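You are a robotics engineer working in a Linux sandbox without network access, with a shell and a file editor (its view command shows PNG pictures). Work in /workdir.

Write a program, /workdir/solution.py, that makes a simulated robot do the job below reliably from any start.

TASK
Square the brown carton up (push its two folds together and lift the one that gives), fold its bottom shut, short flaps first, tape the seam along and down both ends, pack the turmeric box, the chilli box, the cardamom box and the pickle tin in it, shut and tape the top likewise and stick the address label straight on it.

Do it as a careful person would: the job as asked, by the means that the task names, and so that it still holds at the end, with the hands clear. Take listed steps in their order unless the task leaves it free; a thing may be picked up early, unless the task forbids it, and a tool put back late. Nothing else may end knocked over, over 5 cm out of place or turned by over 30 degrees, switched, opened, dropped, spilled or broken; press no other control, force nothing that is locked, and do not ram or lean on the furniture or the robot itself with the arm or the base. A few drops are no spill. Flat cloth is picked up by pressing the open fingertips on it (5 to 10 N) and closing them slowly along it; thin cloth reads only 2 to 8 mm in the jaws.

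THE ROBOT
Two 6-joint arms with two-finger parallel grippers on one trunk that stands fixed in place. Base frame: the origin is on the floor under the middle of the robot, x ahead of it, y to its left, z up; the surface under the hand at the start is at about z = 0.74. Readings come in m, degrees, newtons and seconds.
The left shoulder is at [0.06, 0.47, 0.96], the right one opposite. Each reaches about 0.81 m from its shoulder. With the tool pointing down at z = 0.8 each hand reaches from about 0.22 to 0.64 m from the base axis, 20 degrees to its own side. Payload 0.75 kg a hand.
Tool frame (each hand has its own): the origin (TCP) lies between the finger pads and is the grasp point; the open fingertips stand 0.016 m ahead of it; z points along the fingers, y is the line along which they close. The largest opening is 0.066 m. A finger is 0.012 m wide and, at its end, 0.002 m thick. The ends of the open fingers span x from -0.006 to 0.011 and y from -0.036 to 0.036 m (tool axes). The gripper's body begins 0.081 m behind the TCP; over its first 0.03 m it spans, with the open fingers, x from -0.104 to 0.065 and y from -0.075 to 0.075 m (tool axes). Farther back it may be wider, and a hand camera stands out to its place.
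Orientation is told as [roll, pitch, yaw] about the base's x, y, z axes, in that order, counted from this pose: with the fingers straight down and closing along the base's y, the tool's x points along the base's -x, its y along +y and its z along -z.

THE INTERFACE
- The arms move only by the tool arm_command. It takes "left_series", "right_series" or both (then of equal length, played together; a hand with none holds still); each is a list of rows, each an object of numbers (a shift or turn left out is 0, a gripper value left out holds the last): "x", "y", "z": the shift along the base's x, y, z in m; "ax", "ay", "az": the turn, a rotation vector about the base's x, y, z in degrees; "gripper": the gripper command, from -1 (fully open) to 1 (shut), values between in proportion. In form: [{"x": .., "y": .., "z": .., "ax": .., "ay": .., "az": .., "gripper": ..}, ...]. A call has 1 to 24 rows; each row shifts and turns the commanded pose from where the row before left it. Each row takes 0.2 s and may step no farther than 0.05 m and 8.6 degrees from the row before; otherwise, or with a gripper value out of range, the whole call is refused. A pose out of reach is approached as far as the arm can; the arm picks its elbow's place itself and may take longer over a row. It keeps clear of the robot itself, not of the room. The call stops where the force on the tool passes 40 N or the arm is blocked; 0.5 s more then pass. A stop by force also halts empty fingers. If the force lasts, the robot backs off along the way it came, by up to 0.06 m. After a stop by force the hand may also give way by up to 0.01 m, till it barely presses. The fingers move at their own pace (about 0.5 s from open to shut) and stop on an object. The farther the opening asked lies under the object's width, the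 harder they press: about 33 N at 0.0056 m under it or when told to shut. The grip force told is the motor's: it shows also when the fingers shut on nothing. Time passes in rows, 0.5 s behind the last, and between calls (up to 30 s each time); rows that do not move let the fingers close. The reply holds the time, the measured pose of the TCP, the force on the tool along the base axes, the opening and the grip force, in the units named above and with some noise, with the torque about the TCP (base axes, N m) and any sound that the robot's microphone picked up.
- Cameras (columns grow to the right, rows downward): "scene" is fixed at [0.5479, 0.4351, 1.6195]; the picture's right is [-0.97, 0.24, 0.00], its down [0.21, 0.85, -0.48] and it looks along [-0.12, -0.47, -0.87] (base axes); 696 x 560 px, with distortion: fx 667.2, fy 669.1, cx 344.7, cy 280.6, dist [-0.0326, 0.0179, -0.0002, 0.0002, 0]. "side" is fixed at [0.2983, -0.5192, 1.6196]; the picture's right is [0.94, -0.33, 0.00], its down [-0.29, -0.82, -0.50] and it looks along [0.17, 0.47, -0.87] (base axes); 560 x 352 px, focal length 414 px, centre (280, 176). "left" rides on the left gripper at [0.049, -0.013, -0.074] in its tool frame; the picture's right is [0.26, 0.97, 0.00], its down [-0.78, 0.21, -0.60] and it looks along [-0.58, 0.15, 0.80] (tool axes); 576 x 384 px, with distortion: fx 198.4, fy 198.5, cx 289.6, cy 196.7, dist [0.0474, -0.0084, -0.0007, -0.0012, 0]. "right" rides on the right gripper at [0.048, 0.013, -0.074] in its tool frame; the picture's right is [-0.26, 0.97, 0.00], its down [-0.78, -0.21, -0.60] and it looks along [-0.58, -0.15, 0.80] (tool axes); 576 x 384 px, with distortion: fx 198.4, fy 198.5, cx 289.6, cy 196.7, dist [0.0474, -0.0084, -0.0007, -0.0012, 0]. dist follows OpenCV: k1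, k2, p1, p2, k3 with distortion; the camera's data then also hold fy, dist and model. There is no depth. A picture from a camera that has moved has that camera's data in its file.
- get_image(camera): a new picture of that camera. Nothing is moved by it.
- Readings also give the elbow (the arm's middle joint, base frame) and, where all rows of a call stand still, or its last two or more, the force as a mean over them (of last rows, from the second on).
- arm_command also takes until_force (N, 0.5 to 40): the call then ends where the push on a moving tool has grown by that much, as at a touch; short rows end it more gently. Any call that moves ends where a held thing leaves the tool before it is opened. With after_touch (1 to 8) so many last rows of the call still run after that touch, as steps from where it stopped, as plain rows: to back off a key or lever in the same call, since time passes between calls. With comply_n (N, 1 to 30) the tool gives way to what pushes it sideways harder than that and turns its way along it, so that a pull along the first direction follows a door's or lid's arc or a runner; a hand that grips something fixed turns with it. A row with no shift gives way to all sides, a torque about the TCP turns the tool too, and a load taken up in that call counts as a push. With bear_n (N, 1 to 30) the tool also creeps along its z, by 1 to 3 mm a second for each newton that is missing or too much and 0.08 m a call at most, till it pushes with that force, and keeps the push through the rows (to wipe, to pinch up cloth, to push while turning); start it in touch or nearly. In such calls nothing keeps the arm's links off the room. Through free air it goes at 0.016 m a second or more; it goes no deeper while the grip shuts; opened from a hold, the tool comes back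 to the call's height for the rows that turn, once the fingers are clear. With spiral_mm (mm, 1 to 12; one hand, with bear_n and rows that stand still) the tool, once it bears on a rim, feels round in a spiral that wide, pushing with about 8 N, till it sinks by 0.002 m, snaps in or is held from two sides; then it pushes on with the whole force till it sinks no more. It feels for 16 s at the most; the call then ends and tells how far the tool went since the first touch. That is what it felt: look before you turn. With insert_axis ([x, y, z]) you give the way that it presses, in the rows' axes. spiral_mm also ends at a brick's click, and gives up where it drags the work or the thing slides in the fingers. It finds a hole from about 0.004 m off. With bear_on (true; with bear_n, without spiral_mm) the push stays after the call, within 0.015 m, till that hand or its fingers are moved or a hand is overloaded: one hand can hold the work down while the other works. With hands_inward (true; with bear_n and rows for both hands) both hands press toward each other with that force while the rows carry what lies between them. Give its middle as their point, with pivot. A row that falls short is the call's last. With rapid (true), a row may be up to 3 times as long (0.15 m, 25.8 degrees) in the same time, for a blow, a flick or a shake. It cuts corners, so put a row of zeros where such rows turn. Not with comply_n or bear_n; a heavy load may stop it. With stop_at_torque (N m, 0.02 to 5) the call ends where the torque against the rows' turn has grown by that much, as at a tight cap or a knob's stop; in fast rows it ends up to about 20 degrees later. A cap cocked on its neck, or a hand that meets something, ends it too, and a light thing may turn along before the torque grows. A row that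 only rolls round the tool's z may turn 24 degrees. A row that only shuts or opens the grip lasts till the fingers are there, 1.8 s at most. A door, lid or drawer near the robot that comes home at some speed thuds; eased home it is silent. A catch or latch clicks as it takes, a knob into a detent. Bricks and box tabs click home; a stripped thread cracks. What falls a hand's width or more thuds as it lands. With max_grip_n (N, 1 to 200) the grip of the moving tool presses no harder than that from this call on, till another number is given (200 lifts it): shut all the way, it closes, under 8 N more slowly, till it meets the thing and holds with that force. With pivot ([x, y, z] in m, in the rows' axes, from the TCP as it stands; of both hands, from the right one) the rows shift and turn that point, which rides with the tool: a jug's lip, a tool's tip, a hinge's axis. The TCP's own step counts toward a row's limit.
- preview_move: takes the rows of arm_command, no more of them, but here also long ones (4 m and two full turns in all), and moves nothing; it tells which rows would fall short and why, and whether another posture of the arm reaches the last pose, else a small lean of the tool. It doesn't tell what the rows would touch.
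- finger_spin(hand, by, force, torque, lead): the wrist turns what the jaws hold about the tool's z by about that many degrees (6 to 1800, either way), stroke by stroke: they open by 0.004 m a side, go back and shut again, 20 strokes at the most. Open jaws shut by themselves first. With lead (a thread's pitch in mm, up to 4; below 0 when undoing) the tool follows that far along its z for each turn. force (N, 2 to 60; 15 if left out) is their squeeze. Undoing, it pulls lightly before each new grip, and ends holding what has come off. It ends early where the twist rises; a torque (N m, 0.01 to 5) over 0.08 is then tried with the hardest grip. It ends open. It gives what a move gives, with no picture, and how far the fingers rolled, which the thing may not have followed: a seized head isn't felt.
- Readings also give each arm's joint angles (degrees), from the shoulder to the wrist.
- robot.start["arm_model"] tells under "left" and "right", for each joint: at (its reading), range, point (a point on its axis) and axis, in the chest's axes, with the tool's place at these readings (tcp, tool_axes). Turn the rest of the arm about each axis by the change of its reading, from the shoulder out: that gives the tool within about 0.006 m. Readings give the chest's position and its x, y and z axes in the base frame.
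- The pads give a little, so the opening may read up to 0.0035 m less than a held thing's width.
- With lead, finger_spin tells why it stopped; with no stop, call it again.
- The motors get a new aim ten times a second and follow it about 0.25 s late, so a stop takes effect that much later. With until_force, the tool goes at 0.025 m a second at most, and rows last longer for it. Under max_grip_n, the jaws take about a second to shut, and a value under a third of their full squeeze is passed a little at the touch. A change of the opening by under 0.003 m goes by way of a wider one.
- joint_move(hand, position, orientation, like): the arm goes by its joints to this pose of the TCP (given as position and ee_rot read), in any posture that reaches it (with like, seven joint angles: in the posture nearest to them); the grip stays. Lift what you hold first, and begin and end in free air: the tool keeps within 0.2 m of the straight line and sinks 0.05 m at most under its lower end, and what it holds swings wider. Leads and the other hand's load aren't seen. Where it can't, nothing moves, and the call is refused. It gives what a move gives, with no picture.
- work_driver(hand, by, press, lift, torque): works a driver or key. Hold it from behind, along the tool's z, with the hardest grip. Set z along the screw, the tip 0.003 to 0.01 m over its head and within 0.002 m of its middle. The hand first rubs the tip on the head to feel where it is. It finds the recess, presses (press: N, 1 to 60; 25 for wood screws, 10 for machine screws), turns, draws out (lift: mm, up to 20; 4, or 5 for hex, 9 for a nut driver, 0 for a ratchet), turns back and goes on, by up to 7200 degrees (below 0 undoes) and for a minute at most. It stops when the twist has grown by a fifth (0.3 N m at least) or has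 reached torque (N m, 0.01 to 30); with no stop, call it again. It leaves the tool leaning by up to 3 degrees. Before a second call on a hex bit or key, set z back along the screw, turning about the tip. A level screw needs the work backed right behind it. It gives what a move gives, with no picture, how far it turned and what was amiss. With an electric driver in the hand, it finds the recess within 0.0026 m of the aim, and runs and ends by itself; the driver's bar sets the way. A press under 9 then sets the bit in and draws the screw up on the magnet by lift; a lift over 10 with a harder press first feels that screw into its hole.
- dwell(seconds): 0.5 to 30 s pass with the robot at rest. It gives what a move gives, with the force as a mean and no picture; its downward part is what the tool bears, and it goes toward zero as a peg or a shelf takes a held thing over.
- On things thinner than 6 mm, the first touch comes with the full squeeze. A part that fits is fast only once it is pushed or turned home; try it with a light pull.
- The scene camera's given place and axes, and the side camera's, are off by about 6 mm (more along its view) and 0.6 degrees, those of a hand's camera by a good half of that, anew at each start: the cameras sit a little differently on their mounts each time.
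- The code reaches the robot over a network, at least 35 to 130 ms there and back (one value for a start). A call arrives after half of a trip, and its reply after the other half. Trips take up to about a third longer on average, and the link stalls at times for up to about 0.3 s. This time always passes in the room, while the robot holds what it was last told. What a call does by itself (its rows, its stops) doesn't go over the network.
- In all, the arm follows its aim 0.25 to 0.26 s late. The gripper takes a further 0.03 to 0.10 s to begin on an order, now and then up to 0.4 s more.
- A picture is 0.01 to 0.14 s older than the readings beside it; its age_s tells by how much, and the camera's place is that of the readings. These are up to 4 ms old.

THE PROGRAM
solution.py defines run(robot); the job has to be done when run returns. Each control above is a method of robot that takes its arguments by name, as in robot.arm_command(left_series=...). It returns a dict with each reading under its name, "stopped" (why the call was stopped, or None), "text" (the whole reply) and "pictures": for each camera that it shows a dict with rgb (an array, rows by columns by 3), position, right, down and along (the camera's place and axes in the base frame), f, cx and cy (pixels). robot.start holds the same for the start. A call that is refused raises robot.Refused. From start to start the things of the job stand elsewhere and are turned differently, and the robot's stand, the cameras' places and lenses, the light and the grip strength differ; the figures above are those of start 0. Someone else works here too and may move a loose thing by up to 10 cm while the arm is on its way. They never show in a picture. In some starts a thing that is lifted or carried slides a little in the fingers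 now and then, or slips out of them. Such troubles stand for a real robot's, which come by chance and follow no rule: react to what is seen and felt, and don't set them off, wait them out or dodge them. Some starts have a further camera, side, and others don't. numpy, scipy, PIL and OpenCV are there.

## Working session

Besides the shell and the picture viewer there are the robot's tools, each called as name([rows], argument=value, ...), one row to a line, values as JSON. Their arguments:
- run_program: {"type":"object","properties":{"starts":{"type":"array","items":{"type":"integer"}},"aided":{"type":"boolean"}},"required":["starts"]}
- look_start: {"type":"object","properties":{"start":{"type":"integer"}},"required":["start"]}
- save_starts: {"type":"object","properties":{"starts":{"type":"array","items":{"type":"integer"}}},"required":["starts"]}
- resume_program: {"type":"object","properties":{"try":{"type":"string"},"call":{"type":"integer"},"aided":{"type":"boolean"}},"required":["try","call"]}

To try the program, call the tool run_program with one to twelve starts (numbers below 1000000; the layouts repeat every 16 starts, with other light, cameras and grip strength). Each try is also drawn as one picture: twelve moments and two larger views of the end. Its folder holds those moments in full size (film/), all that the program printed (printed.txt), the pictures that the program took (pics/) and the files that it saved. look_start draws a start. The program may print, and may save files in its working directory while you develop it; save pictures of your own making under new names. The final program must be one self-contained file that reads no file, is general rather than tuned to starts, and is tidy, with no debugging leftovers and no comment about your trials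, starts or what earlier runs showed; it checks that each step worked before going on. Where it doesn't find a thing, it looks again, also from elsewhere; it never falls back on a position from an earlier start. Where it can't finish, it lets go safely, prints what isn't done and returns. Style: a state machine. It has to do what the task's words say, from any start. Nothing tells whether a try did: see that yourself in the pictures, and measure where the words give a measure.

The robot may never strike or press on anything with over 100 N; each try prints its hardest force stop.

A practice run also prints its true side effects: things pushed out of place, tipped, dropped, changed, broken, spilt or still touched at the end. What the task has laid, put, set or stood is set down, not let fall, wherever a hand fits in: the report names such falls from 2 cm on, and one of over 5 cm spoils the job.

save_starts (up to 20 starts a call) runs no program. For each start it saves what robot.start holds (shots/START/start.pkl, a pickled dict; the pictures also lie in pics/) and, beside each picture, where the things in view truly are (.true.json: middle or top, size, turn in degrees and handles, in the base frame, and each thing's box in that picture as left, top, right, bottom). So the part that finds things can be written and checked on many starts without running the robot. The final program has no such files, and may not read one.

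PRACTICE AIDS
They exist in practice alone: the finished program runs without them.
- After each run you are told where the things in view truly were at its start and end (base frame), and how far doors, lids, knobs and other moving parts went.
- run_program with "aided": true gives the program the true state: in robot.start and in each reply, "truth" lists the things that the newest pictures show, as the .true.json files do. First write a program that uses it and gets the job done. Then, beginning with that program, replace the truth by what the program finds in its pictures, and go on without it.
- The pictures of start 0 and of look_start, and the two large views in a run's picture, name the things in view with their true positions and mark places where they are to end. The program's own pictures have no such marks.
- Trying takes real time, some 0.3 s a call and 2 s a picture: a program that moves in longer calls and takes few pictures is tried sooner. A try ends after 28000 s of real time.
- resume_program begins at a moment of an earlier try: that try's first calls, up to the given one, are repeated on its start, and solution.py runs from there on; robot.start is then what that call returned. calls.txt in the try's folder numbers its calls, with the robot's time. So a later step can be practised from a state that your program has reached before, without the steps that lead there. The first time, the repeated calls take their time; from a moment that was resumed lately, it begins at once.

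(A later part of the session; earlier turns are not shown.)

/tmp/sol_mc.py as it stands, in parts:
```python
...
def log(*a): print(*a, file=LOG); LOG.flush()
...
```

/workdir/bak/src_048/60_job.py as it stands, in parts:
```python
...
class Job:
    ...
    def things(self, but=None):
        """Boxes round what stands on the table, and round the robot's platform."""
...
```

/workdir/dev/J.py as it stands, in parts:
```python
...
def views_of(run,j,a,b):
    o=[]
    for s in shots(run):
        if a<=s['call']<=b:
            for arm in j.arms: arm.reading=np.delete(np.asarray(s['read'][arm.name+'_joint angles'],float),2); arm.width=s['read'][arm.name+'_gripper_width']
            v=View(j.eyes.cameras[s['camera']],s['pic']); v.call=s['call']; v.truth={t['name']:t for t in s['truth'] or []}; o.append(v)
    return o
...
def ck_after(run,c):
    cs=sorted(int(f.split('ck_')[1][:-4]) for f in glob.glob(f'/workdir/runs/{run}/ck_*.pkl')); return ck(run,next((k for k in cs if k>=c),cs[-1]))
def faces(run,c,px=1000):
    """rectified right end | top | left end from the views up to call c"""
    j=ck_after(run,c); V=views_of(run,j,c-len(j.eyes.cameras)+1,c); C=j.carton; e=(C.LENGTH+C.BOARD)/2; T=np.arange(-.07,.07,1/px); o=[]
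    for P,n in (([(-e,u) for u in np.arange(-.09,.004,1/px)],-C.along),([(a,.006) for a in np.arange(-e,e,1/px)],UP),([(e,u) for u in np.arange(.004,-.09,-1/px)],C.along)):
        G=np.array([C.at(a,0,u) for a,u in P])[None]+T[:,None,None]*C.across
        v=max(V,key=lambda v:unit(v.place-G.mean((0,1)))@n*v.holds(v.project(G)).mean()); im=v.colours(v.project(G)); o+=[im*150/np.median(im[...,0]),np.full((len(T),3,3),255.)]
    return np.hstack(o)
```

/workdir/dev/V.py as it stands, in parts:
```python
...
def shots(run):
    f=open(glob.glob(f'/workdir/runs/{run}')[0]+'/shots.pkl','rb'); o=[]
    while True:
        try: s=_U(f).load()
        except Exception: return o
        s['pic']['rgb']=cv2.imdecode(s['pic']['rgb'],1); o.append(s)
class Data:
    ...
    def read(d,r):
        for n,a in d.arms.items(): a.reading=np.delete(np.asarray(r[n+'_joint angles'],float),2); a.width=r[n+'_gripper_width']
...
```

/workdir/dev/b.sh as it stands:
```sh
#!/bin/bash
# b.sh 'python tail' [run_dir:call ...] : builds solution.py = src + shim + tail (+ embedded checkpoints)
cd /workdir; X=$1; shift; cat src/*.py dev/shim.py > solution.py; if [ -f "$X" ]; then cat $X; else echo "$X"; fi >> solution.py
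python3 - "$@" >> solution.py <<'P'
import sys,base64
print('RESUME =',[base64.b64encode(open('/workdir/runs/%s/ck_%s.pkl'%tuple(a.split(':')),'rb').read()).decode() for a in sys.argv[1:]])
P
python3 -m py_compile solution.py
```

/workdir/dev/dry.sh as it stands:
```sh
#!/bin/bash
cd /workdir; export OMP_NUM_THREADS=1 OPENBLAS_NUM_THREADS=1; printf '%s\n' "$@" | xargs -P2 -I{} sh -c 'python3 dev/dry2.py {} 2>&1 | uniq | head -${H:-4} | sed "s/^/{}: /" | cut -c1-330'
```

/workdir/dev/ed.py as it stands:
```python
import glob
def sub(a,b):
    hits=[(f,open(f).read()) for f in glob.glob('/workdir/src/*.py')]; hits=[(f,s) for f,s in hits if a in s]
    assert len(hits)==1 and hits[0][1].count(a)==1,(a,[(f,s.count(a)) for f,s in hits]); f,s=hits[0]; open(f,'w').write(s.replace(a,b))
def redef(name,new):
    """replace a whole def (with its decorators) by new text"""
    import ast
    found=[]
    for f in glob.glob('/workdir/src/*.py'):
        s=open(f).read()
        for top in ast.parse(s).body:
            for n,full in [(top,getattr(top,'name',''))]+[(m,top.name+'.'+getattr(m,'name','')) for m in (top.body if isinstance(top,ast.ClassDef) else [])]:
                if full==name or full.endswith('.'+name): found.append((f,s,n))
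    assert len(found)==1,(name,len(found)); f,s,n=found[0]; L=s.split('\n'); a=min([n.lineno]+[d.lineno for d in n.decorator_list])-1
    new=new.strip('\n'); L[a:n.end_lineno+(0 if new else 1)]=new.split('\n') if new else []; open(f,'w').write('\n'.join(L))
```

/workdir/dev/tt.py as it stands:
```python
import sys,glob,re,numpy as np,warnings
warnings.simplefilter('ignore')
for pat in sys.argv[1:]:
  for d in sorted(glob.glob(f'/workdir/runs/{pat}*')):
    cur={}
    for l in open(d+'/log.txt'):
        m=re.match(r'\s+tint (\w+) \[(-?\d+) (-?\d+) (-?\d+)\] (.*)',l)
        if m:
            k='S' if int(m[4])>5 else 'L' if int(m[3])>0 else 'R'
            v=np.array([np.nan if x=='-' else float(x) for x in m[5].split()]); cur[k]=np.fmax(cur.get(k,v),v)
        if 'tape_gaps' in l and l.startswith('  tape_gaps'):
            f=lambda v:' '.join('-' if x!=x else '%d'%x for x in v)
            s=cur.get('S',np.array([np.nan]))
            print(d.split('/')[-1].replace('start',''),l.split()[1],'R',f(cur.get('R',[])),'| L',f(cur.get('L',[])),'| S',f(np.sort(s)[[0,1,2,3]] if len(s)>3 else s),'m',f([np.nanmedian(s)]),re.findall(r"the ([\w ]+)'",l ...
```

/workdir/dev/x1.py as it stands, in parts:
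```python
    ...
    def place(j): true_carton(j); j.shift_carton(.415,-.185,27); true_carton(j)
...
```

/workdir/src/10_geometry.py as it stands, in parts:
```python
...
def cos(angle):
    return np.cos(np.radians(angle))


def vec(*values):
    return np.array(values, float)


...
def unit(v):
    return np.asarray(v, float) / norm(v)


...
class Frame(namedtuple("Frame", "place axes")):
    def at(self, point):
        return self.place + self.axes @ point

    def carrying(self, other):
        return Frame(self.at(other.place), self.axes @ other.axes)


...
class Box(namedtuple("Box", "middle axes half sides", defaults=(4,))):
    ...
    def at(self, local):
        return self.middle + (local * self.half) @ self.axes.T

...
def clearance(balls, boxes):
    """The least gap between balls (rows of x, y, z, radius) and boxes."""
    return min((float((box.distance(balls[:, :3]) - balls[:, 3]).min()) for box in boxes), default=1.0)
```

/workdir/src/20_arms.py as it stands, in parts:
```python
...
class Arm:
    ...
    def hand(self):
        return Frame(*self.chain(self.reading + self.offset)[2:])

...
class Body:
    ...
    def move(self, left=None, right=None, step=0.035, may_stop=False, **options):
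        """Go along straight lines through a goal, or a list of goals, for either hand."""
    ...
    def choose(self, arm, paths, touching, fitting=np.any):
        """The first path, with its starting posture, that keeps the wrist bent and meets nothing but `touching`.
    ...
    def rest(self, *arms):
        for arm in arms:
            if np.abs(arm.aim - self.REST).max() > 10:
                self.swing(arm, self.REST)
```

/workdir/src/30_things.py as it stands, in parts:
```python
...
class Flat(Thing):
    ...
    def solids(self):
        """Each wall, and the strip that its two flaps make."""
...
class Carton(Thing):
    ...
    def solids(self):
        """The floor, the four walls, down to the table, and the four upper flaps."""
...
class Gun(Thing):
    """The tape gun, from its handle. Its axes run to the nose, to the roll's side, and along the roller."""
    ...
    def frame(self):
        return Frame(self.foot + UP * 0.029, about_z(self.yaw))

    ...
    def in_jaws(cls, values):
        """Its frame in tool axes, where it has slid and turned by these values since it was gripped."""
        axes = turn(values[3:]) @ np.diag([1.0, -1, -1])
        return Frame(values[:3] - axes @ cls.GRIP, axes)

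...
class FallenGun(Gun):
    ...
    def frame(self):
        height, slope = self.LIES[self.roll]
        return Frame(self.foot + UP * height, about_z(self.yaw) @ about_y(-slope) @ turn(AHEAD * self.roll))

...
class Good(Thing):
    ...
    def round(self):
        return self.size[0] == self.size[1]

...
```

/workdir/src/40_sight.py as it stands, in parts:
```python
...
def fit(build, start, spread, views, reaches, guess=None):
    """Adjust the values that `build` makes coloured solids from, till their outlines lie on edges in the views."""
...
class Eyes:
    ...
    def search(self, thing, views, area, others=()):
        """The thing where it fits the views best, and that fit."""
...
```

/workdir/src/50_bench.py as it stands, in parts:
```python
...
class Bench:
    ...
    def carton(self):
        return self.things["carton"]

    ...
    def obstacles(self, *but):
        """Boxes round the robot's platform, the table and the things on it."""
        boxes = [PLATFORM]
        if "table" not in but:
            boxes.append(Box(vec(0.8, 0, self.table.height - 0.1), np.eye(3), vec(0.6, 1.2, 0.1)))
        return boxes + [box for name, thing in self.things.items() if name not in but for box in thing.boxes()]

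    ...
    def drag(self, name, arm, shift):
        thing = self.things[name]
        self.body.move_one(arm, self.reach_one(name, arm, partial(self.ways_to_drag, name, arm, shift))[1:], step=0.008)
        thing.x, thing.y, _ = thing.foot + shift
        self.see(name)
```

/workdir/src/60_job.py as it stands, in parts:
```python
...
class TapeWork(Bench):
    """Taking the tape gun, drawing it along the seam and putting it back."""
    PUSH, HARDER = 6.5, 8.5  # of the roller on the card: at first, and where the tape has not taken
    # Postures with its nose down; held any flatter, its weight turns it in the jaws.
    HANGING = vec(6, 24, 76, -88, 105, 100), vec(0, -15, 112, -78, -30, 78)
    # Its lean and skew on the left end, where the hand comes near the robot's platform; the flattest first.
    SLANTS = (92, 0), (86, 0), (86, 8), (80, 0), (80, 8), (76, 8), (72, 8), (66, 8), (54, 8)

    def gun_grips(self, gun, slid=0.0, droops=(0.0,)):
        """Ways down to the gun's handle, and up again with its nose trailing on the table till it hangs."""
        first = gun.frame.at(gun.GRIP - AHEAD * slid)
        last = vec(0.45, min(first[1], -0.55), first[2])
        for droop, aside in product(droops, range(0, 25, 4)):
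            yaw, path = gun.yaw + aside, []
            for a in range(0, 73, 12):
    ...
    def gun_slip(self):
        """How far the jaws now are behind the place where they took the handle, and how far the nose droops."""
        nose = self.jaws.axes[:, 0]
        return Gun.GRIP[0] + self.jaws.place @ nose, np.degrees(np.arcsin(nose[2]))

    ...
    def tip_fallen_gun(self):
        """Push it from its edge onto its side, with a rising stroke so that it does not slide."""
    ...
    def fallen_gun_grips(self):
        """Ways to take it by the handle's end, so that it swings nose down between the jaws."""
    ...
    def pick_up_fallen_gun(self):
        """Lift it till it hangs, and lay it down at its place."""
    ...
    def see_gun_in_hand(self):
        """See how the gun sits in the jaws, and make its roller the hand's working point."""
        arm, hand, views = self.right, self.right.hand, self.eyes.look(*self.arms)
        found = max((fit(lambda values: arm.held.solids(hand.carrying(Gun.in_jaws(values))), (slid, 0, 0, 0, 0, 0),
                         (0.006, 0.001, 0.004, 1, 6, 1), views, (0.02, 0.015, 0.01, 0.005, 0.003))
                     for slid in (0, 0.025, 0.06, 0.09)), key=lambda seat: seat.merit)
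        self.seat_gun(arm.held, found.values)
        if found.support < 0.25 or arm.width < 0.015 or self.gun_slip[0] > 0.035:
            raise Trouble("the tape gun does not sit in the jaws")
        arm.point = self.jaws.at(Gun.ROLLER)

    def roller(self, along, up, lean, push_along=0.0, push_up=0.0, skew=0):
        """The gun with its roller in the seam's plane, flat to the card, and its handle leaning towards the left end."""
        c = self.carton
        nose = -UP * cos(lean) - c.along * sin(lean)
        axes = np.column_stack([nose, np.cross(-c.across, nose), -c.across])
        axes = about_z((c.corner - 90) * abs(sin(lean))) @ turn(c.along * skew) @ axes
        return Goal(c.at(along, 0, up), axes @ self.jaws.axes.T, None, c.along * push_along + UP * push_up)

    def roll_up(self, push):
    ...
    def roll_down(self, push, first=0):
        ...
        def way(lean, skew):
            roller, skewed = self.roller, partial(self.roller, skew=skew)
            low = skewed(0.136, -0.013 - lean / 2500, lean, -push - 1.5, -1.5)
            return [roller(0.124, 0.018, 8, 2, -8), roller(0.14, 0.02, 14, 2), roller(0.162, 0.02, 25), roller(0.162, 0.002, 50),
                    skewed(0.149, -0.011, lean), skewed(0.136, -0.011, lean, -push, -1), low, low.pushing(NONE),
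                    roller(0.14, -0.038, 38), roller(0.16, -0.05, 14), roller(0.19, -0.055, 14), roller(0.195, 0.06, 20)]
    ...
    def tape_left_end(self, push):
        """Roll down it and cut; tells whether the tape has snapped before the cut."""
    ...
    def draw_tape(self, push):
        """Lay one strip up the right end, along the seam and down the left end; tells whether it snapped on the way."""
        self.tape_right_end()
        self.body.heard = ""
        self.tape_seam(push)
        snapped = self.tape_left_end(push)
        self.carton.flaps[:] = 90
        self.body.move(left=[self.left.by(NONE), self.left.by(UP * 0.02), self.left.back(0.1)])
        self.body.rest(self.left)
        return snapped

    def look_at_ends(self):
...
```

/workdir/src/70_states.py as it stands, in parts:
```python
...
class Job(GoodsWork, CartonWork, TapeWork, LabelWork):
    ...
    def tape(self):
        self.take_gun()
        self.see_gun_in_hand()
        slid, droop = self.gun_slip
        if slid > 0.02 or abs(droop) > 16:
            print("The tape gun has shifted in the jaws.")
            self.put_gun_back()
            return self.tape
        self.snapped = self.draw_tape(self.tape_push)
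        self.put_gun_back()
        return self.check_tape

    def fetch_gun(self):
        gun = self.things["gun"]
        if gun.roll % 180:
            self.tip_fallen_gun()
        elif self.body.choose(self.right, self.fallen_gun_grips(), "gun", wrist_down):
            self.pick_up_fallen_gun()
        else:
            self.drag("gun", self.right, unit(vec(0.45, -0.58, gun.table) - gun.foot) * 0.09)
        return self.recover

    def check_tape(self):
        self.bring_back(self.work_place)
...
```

```bash
cd /workdir; cat > dev/dr.py <<'E'
import glob,re,sys
for f in sorted(glob.glob('/workdir/runs/%s_start*/log.txt'%sys.argv[1])):
    T=open(f).read().split('\n== '); o=[]
    for s in T:
        if not s.startswith('tape call'): continue
        W=re.findall(r' m \d+ (\w+):\d+ .*r \((.*?)\) e.*? w([\d.]+) q5',s)
        ws=[float(w) for n,p,w in W if n not in('put_gun_back',) and float(w)<35]
        G=re.findall(r"see_gun_in_hand \d+ \('\((.*?)\)', '\[(.*?)\]'",s)
        if not G or len(W)<3: continue
        o.append('%.1f>%.1f>%.1f d%s>%s'%(ws[0],ws[1],ws[-1],G[0][1].split()[1],G[-1][1].split()[1]))
    print(f.split('/')[3].replace('start','')[1:],' | '.join(o))
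E
python3 dev/dr.py 074; python3 dev/tt.py 074 | cut -c5-; grep "see .* gun" runs/074_start83/log.txt | cut -c1-140 | sed 's/sup.*|/|/'
```

```text
74_76 19.9>19.8>19.9 d-12>-12 | 20.0>19.5>19.5 d-1>1 | 21.6>20.4>19.8 d-15>-15
74_78 21.7>21.7>23.7 d0>3
74_79 22.2>21.5>21.5 d1>1 | 21.8>21.8>21.4 d4>6 | 21.6>21.6>21.6 d4>4 | 22.4>21.7>21.9 d3>5
74_80 21.6>21.6>21.8 d7>9 | 21.5>21.5>21.5 d6>6
74_81 21.7>21.7>21.7 d2>4 | 21.6>21.6>21.6 d3>3 | 21.6>21.6>22.0 d4>6
74_82 19.7>19.6>18.7 d2>1
74_83 21.6>21.6>22.3 d-1>3 | 21.8>21.9>21.9 d18>18 | 21.5>21.5>21.5 d-4>-4 | 20.1>20.1>19.3 d4>5
74_84 21.7>21.7>21.7 d2>3
74_85 21.6>21.6>21.6 d5>8 | 21.7>21.7>21.7 d0>0 | 21.8>21.8>22.1 d5>7
74_86 21.7>21.7>22.0 d-4>-2 | 22.6>21.9>23.0 d-3>0
74_87 21.8>21.8>21.8 d2>4
74_88 21.7>21.7>21.0 d3>7 | 21.4>21.4>21.4 d4>4 | 21.6>21.6>22.1 d4>6
76 361 R 30 25 24 24 24 24 | L 2 2 2 2 1 1 | S 0 0 0 0 m 1 ['left end', 'seam']
76 452 R 18 19 18 19 20 20 | L 56 55 59 58 57 56 | S 53 56 57 59 m 63 
76 843 R 28 26 28 23 24 23 | L 32 27 27 23 22 25 | S 56 56 58 60 m 63 
78 261 R 38 35 29 30 33 29 | L 35 39 35 37 37 41 | S 59 59 59 60 m 63 
79 406 R 21 19 18 16 17 19 | L 55 63 57 68 69 82 | S 59 59 61 62 m 63 
79 951 R 32 32 25 28 25 29 | L 26 25 26 26 27 32 | S 60 60 60 61 m 64 
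80 369 R 19 18 18 17 17 19 | L 35 35 34 38 44 51 | S 61 61 61 61 m 64 
81 272 R 31 27 25 28 30 34 | L 6 6 5 6 10 9 | S 59 60 60 62 m 64 
81 798 R 33 34 33 32 33 31 | L 9 10 8 9 12 13 | S 56 59 59 61 m 63 
83 253 R 18 19 15 18 21 21 | L 9 8 6 7 7 8 | S 55 58 60 61 m 64 
83 870 R 26 24 22 21 19 22 | L 10 12 13 15 14 13 | S 35 58 59 59 m 63 
84 356 R 34 33 28 28 28 29 | L 5 7 3 7 7 8 | S 60 61 62 62 m 63 
85 346 R 41 38 37 34 33 29 | L 6 8 11 9 12 10 | S 59 60 60 61 m 62 
85 760 R 35 34 33 35 41 41 | L 35 32 29 26 27 25 | S 60 60 60 60 m 61 
86 538 R 23 24 24 25 26 26 | L 20 24 25 27 33 39 | S 52 53 54 54 m 58 
86 978 R 31 31 32 33 32 35 | L 31 34 33 34 35 36 | S 52 54 54 57 m 59 
88 356 R 29 28 29 32 31 32 | L 49 41 40 49 46 55 | S 57 57 57 58 m 61 
88 833 R 36 37 35 36 38 32 | L 27 27 24 26 31 31 | S 55 55 58 58 m 59 
  see 180 gun moved 2.8 Gun (422 -518) yaw 18.4 | true (507 -469 769) y19.0 t0
  see 531 gun moved 9.6 Gun (413 -545) yaw 17.4 | true (499 -498 769) y18.0 t0
  see 598 gun moved 1.2 Gun (413 -521) yaw 17.0 | true (499 -474 769) y17.0 t0
  see 624 gun moved 6.3 Gun (426 -522) yaw 17.4 | true (511 -474 769) y18.0 t0
  see 673 gun moved 0.6 FallenGun (659 -591) yaw 115.7 | true (617 -503 789) y116.0 t90
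  see 705 gun moved 2.8 FallenGun (738 -566) yaw 87.7 | true (722 -467 769) y88.0 t0
  see 712 gun moved 5.4 FallenGun (649 -573) yaw 85.5 | true (638 -473 769) y86.0 t0
  see 742 gun moved 1.2 FallenGun (647 -572) yaw 85.4 | true (638 -473 769) y86.0 t0
  see 796 gun moved 1.2 Gun (422 -520) yaw 18.7 | true (506 -470 769) y19.0 t0
```

```bash
cd /workdir; cat > /tmp/a.py <<'E'
exec(open('/workdir/dev/J.py').read())
np.set_printoptions(precision=3,suppress=True,linewidth=150)
run='074_start83'; c=max(s['call'] for s in shots(run) if 536<s['call']<556)
j=ck_after(run,520); a=j.right; gun=j.things['gun']
V=views_of(run,j,c-len(j.eyes.cameras)+1,c); hand=a.hand
for slide,d in ((0,0),(.025,0),(.06,0),(0,-18),(.02,18),(0,-30),(.02,30)):
    f=fit(lambda v: gun.solids(hand.carrying(Gun.in_jaws(v))), vec(slide,0,0,0,d,0),(0.006, 0.001, 0.004, 1, 6, 1),V,(0.02, 0.015, 0.01, 0.005, 0.003))
    print(slide,d,f.values,'sup %.2f n %d merit %.1f'%(f.support,f.count,f.merit))
E
python3 /tmp/a.py; grep -h "see_gun_in_hand" runs/07[23]*/log.txt | grep -o "sup 0\.[0-9]*" | sort | head -12 | tr '\n' ' '
```

```text
0 0 [  0.006  -0.001  -0.001  -0.655 -12.354  -0.539] sup 0.17 n 78 merit 13.6
0.025 0 [  0.007  -0.001  -0.002  -0.564 -12.478  -0.863] sup 0.18 n 80 merit 14.7
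0.06 0 [  0.059  -0.      0.005  -0.076 -13.18   -0.009] sup 0.13 n 45 merit 5.6
0 -18 [  0.005  -0.001  -0.004  -0.271 -17.09   -0.303] sup 0.23 n 95 merit 21.5
0.02 18 [ 0.007 -0.     0.002  0.128  9.467  0.615] sup 0.11 n 39 merit 4.2
0 -30 [  0.005  -0.001  -0.004   0.161 -18.214  -0.484] sup 0.22 n 91 merit 19.7
0.02 30 [ 0.023 -0.001 -0.004 -0.075 21.09   1.011] sup 0.13 n 40 merit 5.2
sup 0.33 sup 0.33 sup 0.35 sup 0.36 sup 0.36 sup 0.36 sup 0.37 sup 0.37 sup 0.37 sup 0.38 sup 0.38 sup 0.38 
```

```bash
cd /workdir; cat > /tmp/e.py <<'E'
exec(open('/workdir/dev/ed.py').read())
sub('''(slid, 0, 0, 0, 0, 0),''','''(slid, 0, 0, 0, turned, 0),''')
sub('''                     for slid in (0, 0.025, 0.06, 0.09)), key''','''                     for slid, turned in ((0, 0), (0, -15), (0.025, 10), (0.06, 0), (0.09, 0))), key''')
sub("found.support < 0.25 or arm.width","found.support < 0.2 or arm.width")
sub('''        """The gun with its roller in the seam's plane, flat to the card, and its handle leaning towards the left end."""
        c = self.carton
''','''        """The gun with its roller in the seam's plane, flat to the card, and its handle leaning towards the left end.

        High up, a drooping gun stays askew, since righting it would stretch the wrist.
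        """
        c = self.carton
        skew -= 0 if c.upright else max(self.gun_slip[1] - 5, 0) * cos(lean)
''')
sub('''        self.body.rest(self.left)
        return snapped''','''        self.body.rest(self.left)
        self.body.move(right=[self.roller(along, 0.055, 8) for along in (0.17, -0.15)])
        return snapped''')
redef('fetch_gun','''    def fetch_gun(self):
        gun = self.things["gun"]
        clear = clearance(vec((*gun.frame.at(gun.END), 0.1)), self.obstacles("gun", "table")) > 0
        if gun.roll % 180:
            self.tip_fallen_gun()
        elif clear and self.body.choose(self.right, self.fallen_gun_grips(), "gun", wrist_down):
            self.pick_up_fallen_gun()
        else:
            self.drag("gun", self.right, unit(vec(0.45, -0.58, gun.table) - gun.foot) * 0.09)
        return self.recover
''')
E
python3 /tmp/e.py; dev/b.sh /tmp/std.txt; (H=3 dev/dry.sh $(seq 80 95) | grep -v "dry ok\|halted\|is done"; DROOP=-15,15 H=3 dev/dry.sh 70 71 76 | cut -c1-150 | tail -6;  DROOP=15,-15 H=3 dev/dry.sh 70 76 | cut -c1-150 | tail -4; grep "land_roller\|draw_tape" /tmp/dry/76/log.txt | grep -o "q5=\S*" | tr '\n' ' '; grep "land_roller\|draw_tape" /tmp/dry/71/log.txt | grep -o "q5=\S*" | tr '\n' ' ');  cat dev/f1.py; python3 dev/f1.py 073_start64 074_start81 074_start83 074_start84 074_start85 074_start88 073_start65
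```

```text
71: The job is done.
71: 71 dry ok, t 885.8 pics 235 cpu 10 {'find_things': 1, 'make_room': 4, 'square_up': 1, 'judge_opening': 1, 'stand': 1, 'place_carton': 3, 'shut': 2
70: The job is done.
70: 70 dry ok, t 875.8 pics 232 cpu 12 {'find_things': 1, 'make_room': 3, 'square_up': 1, 'judge_opening': 1, 'stand': 1, 'place_carton': 3, 'shut': 2
76: The job is done.
76: 76 dry ok, t 905.2 pics 238 cpu 12 {'find_things': 1, 'make_room': 6, 'square_up': 1, 'judge_opening': 1, 'stand': 1, 'place_carton': 3, 'shut': 2
76: The job is done.
76: 76 dry ok, t 906.6 pics 238 cpu 12 {'find_things': 1, 'make_room': 6, 'square_up': 1, 'judge_opening': 1, 'stand': 1, 'place_carton': 3, 'shut': 2
70: The job is done.
70: 70 dry ok, t 875.0 pics 232 cpu 12 {'find_things': 1, 'make_room': 3, 'square_up': 1, 'judge_opening': 1, 'stand': 1, 'place_carton': 3, 'shut': 2
q5=-13 q5=-15 q5=65 q5=-14 q5=-14 q5=-17 q5=65 q5=-9 q5=-52 q5=-55 q5=64 q5=-49 q5=-68 q5=-71 q5=67 q5=-64 import sys
exec(open('/workdir/dev/J.py').read())
rows=[]
for a in sys.argv[1:]:
    run,_,ks=a.partition(':')
    cs=[int(l.split()[1]) for l in logline(run,'  tape_gaps ')]; verd=[l.split(' ',4)[4].split('cpu')[0] for l in logline(run,'  tape_gaps ')]
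    for k in ([int(x) for x in ks.split(',')] if ks else range(len(cs))):
        im=np.clip(faces(run,cs[k],1100),0,255).astype(np.uint8)[20:-20].copy(); cv2.putText(im,'%s #%d %s'%(run[4:],k,verd[k].replace('the ','')),(110,12),0,.4,(255,255,255),1); rows.append(np.pad(im,((2,2),(4,4),(0,0))))
while len(rows)%3: rows.append(rows[0]*0)
cv2.imwrite('/workdir/v/a.png',np.vstack([np.hstack(rows[i:i+3]) for i in range(0,len(rows),3)])[...,::-1])
```

View /workdir/v/a.png

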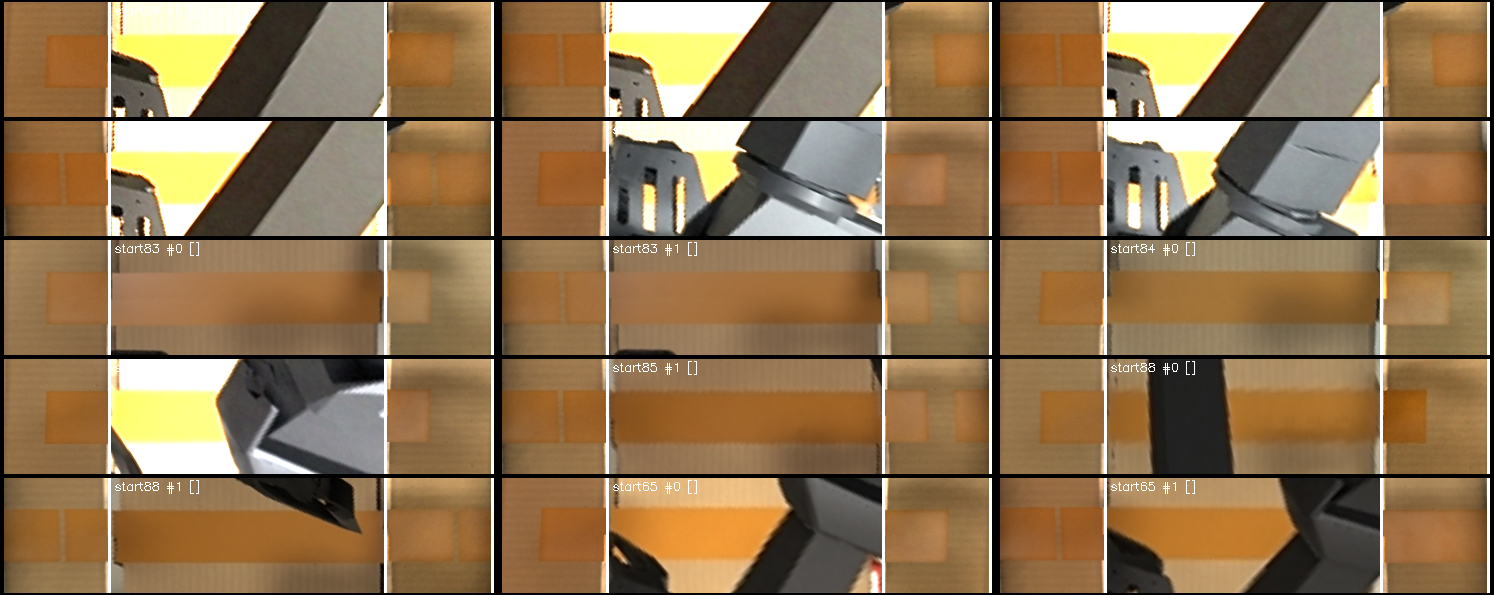

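```bash
cd /workdir; for r in 074_start83 074_start85 074_start88 074_start84 073_start64; do echo $r; awk '/tape_left_end/{f=1} /draw_tape/{if(f)print ""; f=0} f&&/heard/{printf "[%s%s] ", $3,$4} f&&/see_gun/{printf "<%s %s %s %s> ", $3,$4,$5,$7} f&&/ m /{sub(/.*\| r \([^)]*\) /,""); gsub(/q5=/,"q"); printf "%s; ", $0}' runs/$r/log.txt | sed "s/[('),]//g" | cut -d';' -f2-5 ; done
```

```text
074_start83
 <192 31 -17 3> e3 -2 -1 F[0 -10 0] w21.7 q-64 T0.47; [rip] e3 -4 0 F[-3 16 -9] w22.6 q-65 T0.53; e8 -9 0 F[-4 -2 0] w23.4 q-67 T0.62; [snap] e-4 10 1 F[1 3 -9] w22.3 q-55 T0.18
 <190 34 -28 5> e5 -4 1 F[-2 -13 0] w19.2 q-51 T0.38; [rip] e2 -3 1 F[-1 20 -10] w20.8 q-52 T0.68; e6 -8 3 F[-6 2 1] w22.2 q-54 T0.82; [snap] e-3 8 0 F[0 1 -10] w19.3 q-56 T0.20
074_start85
 <189 32 -34 8> e3 -5 -4 F[-1 -11 0] w21.6 q-59 T0.50; [rip] e1 0 2 F[-3 19 -10] w22.0 q-60 T0.66; e4 -5 2 F[-6 -1 1] w22.3 q-63 T0.57; [snap] e-7 11 2 F[1 0 -10] w21.6 q-55 T0.21
 <188 31 -33 7> e3 -4 -1 F[-1 -14 0] w21.8 q-50 T0.35; [rip] e6 -4 0 F[-1 19 -10] w23.4 q-52 T0.66; e9 -10 0 F[-7 -3 2] w23.4 q-53 T0.80; [snap] e-4 9 0 F[1 1 -9] w22.1 q-58 T0.24
074_start88
 <193 33 -32 7> e4 -4 1 F[0 -10 0] w21.3 q-61 T0.52; [rip] e9 -9 -2 F[-1 14 -10] w22.6 q-63 T0.65; e10 -12 -1 F[-4 -2 1] w22.6 q-65 T0.57; [snap] e-5 10 2 F[0 2 -10] w21.0 q-55 T0.22
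 <189 31 -25 6> e4 -5 1 F[-2 -12 0] w21.6 q-52 T0.38; [rip] e8 -8 0 F[-2 18 -10] w23.8 q-54 T0.72; e11 -12 2 F[-7 -2 1] w24.0 q-55 T0.81; [snap] e0 7 1 F[1 1 -9] w22.1 q-57 T0.25
074_start84
 <192 33 -16 3> e3 -3 3 F[-1 -12 0] w21.7 q-61 T0.48; [rip] e5 -4 -1 F[-1 20 -10] w21.7 q-63 T0.48; [rip] e9 -11 -1 F[-6 -5 1] w21.7 q-65 T0.37; [snap] e-4 12 3 F[1 1 -10] w21.7 q-53 T0.22
073_start64
 <189 31 -10 1> e4 -4 0 F[0 -11 -1] w21.5 q-61 T0.51; [rip] e4 -3 1 F[-2 19 -8] w23.6 q-63 T0.65; e8 -9 1 F[-4 -1 1] w25.5 q-65 T0.75; [snap] e-5 9 1 F[0 0 -10] w22.7 q-51 T0.22
 <197 29 -16 8> e3 -3 -4 F[-1 -13 -1] w22.2 q-48 T0.40; e22 -20 4 F[1 16 -9] w25.6 q-50 T0.86; e23 -25 7 F[-3 -1 1] w26.3 q-51 T0.68; [snap] e-2 5 1 F[0 -1 -10] w21.8 q-56 T0.26
 <189 30 -28 6> e4 -5 -3 F[-2 -14 0] w21.9 q-48 T0.36; [rip] e20 -20 0 F[0 18 -11] w26.0 q-51 T0.78; e23 -23 5 F[-5 -3 1] w26.9 q-52 T0.80; [snap] e-3 9 0 F[1 0 -10] w22.7 q-55 T0.22
```

```bash
cd /workdir; cat > dev/le.py <<'E'
import sys,re
exec(open('/workdir/dev/J.py').read())
rows=[]
for f in sorted(sum((glob.glob('/workdir/runs/%s_start*/log.txt'%r) for r in sys.argv[1:]),[])):
    run=f.split('/')[3]; B=open(f).read().split('\n== ')
    for k,s in enumerate(B):
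        if not s.startswith('tape call') or k+1>=len(B) or not B[k+1].startswith('check_tape'): continue
        M=re.findall(r' m \d+ tape_left_end.*r \((.*?)\) e\((.*?)\) F\[(.*?)\] w([\d.]+)',s); g=re.search(r'tape_gaps (\d+)',B[k+1])
        if len(M)<5 or not g: continue
        P=[np.array(m[0].split(),float)-np.array(m[1].split(),float) for m in M]; E=[np.array(m[1].split(),float) for m in M]
        lean=((P[2][2]-P[3][2])-2)*2.5; c=int(g[1]); im=faces(run,c,1000)[:,-97:-3]; t=np.log(im[...,0]/np.maximum(im[...,2],1))
        d=t[55:85].mean(0)-np.r_[t[15:35],t[105:125]].mean(0); d=np.convolve(d,np.ones(3)/3,'same'); ref=np.median(d[10:28]); n=next((i for i in range(24,94) if d[i]<ref*.45),94)-4
        rows.append((int(P[2][2]<870),round(lean),run[1:].replace('start',''),n if ref>.03 else 0,'w',[float(m[3]) for m in M[1:4]],'back',[int(np.hypot(*e[:2])) for e in E[2:4]],P[2][:2].astype(int).tolist()))
for r in sorted(rows): print(*r)
E
python3 dev/le.py 073 074 | tr -d ',[]'
```

```text
0 85 73_64 57 w 21.5 23.6 25.5 back 5 12 356 -68
0 85 73_74 53 w 21.9 23.7 25.6 back 8 16 352 -70
0 85 73_77 37 w 21.5 21.5 22.2 back 2 17 353 -66
0 85 74_78 53 w 21.7 22.9 24.5 back 3 12 350 -65
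0 88 73_60 35 w 19.9 20.3 19.9 back 19 25 351 -64
0 88 73_62 35 w 21.9 21.9 21.9 back 3 7 345 -70
0 88 73_65 55 w 21.8 21.9 21.9 back 3 7 350 -68
0 88 73_72 57 w 21.4 21.4 21.7 back 2 4 351 -70
0 88 73_75 57 w 21.5 21.9 22.3 back 3 14 352 -71
0 88 74_76 35 w 19.3 20.1 20.1 back 16 24 343 -62
0 88 74_80 57 w 21.6 21.7 22.0 back 3 13 354 -68
0 88 74_83 37 w 21.7 22.6 23.4 back 5 12 355 -68
0 88 74_85 37 w 21.6 22.0 22.3 back 1 6 357 -59
0 90 74_81 54 w 21.7 21.7 21.7 back 3 6 357 -64
0 92 73_63 55 w 21.6 21.9 21.9 back 4 5 354 -60
0 92 73_70 35 w 21.7 21.8 22.0 back 6 11 352 -63
0 92 74_79 57 w 21.8 21.8 21.8 back 0 12 351 -66
1 65 74_76 37 w 20.6 24.3 24.9 back 29 34 364 -26
1 68 73_64 0 w 22.2 25.6 26.3 back 29 33 381 -22
1 72 73_60 39 w 19.6 24.7 25.1 back 27 31 369 -19
1 78 73_64 38 w 21.9 26.0 26.9 back 28 32 380 -21
1 78 73_77 36 w 21.7 22.1 23.1 back 2 16 381 -21
1 78 74_79 90 w 21.7 21.8 22.8 back 5 16 375 -17
1 80 73_62 90 w 21.6 21.6 21.8 back 3 4 380 -21
1 80 73_63 90 w 21.5 23.8 23.9 back 14 18 378 -21
1 80 73_70 38 w 19.5 20.1 21.8 back 4 15 376 -20
1 80 74_81 90 w 21.6 22.1 22.9 back 3 10 376 -20
1 80 74_85 37 w 21.8 23.4 23.4 back 7 13 380 -19
1 80 74_86 38 w 21.8 23.1 23.7 back 7 17 377 -21
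1 82 73_65 90 w 19.5 20.5 20.8 back 3 3 380 -20
1 82 73_72 90 w 22.0 22.4 23.1 back 5 13 376 -22
1 82 73_75 90 w 21.9 22.5 23.3 back 5 12 374 -22
1 82 74_83 38 w 19.2 20.8 22.2 back 3 10 376 -18
1 82 74_88 90 w 21.6 23.8 24.0 back 11 16 379 -22
```

```bash
cd /workdir; cat > /tmp/e.py <<'E'
exec(open('/workdir/dev/ed.py').read())
sub('''            roller, skewed = self.roller, partial(self.roller, skew=skew)
            low = skewed(0.136, -0.013 - lean / 2500, lean, -push - 1.5, -1.5)
''','''            roller, skewed, flat = self.roller, partial(self.roller, skew=skew), min(lean + 9, 92)
            low = skewed(0.136, -0.058 if lean > 70 else -0.038, lean, -push - 1.5, -1.5)
''')
sub("skewed(0.149, -0.011, lean), skewed(0.136, -0.011, lean, -push, -1)","skewed(0.149, -0.011, flat), skewed(0.136, -0.011, flat, -push, -1)")
sub("(76, 8), (72, 8), (66, 8), (54, 8)","(76, 8), (72, 8), (70, 8), (64, 8), (54, 8)")
E
python3 /tmp/e.py; cat > /tmp/sl.txt <<'E'
STOP = lambda j,n,k: (n=='recover' and k>5) or j.body.time>1700 or (n=='tape' and k>5)
_rd = TapeWork.roll_down
def _rd1(j, push, first=0):
    w = _rd(j, push, first)
    if first: n = w[3].axes @ j.jaws.axes[:, 0]; log('  slant', round(np.degrees(np.arccos(-n[2]))), round(np.degrees(np.arcsin((w[3].axes @ j.jaws.axes[:, 2])[2]))), round(1000 * (w[3].place[2] - j.carton.rim)))
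    return w
TapeWork.roll_down = _rd1
E
dev/b.sh /tmp/sl.txt; for d in 0,0 6,6 -10,-10; do DROOP=$d H=3 dev/dry.sh 64 70 76 83 85 88 | grep -v "dry ok\|halted\|is done"; echo "$d: $(grep -h slant /tmp/dry/{64,70,76,83,85,88}/log.txt | sed 's/  slant //' | tr '\n' '|')"; done
```

```text
0,0: 86 8 -58|70 8 -38|86 0 -58|76 8 -58|86 0 -58|76 8 -58|86 8 -58|72 8 -58|86 0 -58|76 8 -58|86 8 -58|76 8 -58|
6,6: 86 8 -58|72 8 -58|92 0 -58|76 8 -58|86 0 -58|76 8 -58|86 0 -58|72 8 -58|92 0 -58|76 8 -58|86 0 -58|76 8 -58|
-10,-10: 86 8 -58|70 8 -38|86 8 -58|72 8 -58|86 8 -58|72 8 -58|86 8 -58|72 8 -58|86 8 -58|72 8 -58|86 8 -58|72 8 -58|
```

```bash
cd /workdir; H=3 dev/dry.sh $(seq 89 104) | grep -v "dry ok\|halted\|is done"; cp -r src bak/src_075
```

```text
103: Trouble in make_room: there is no room to open the carton.
```

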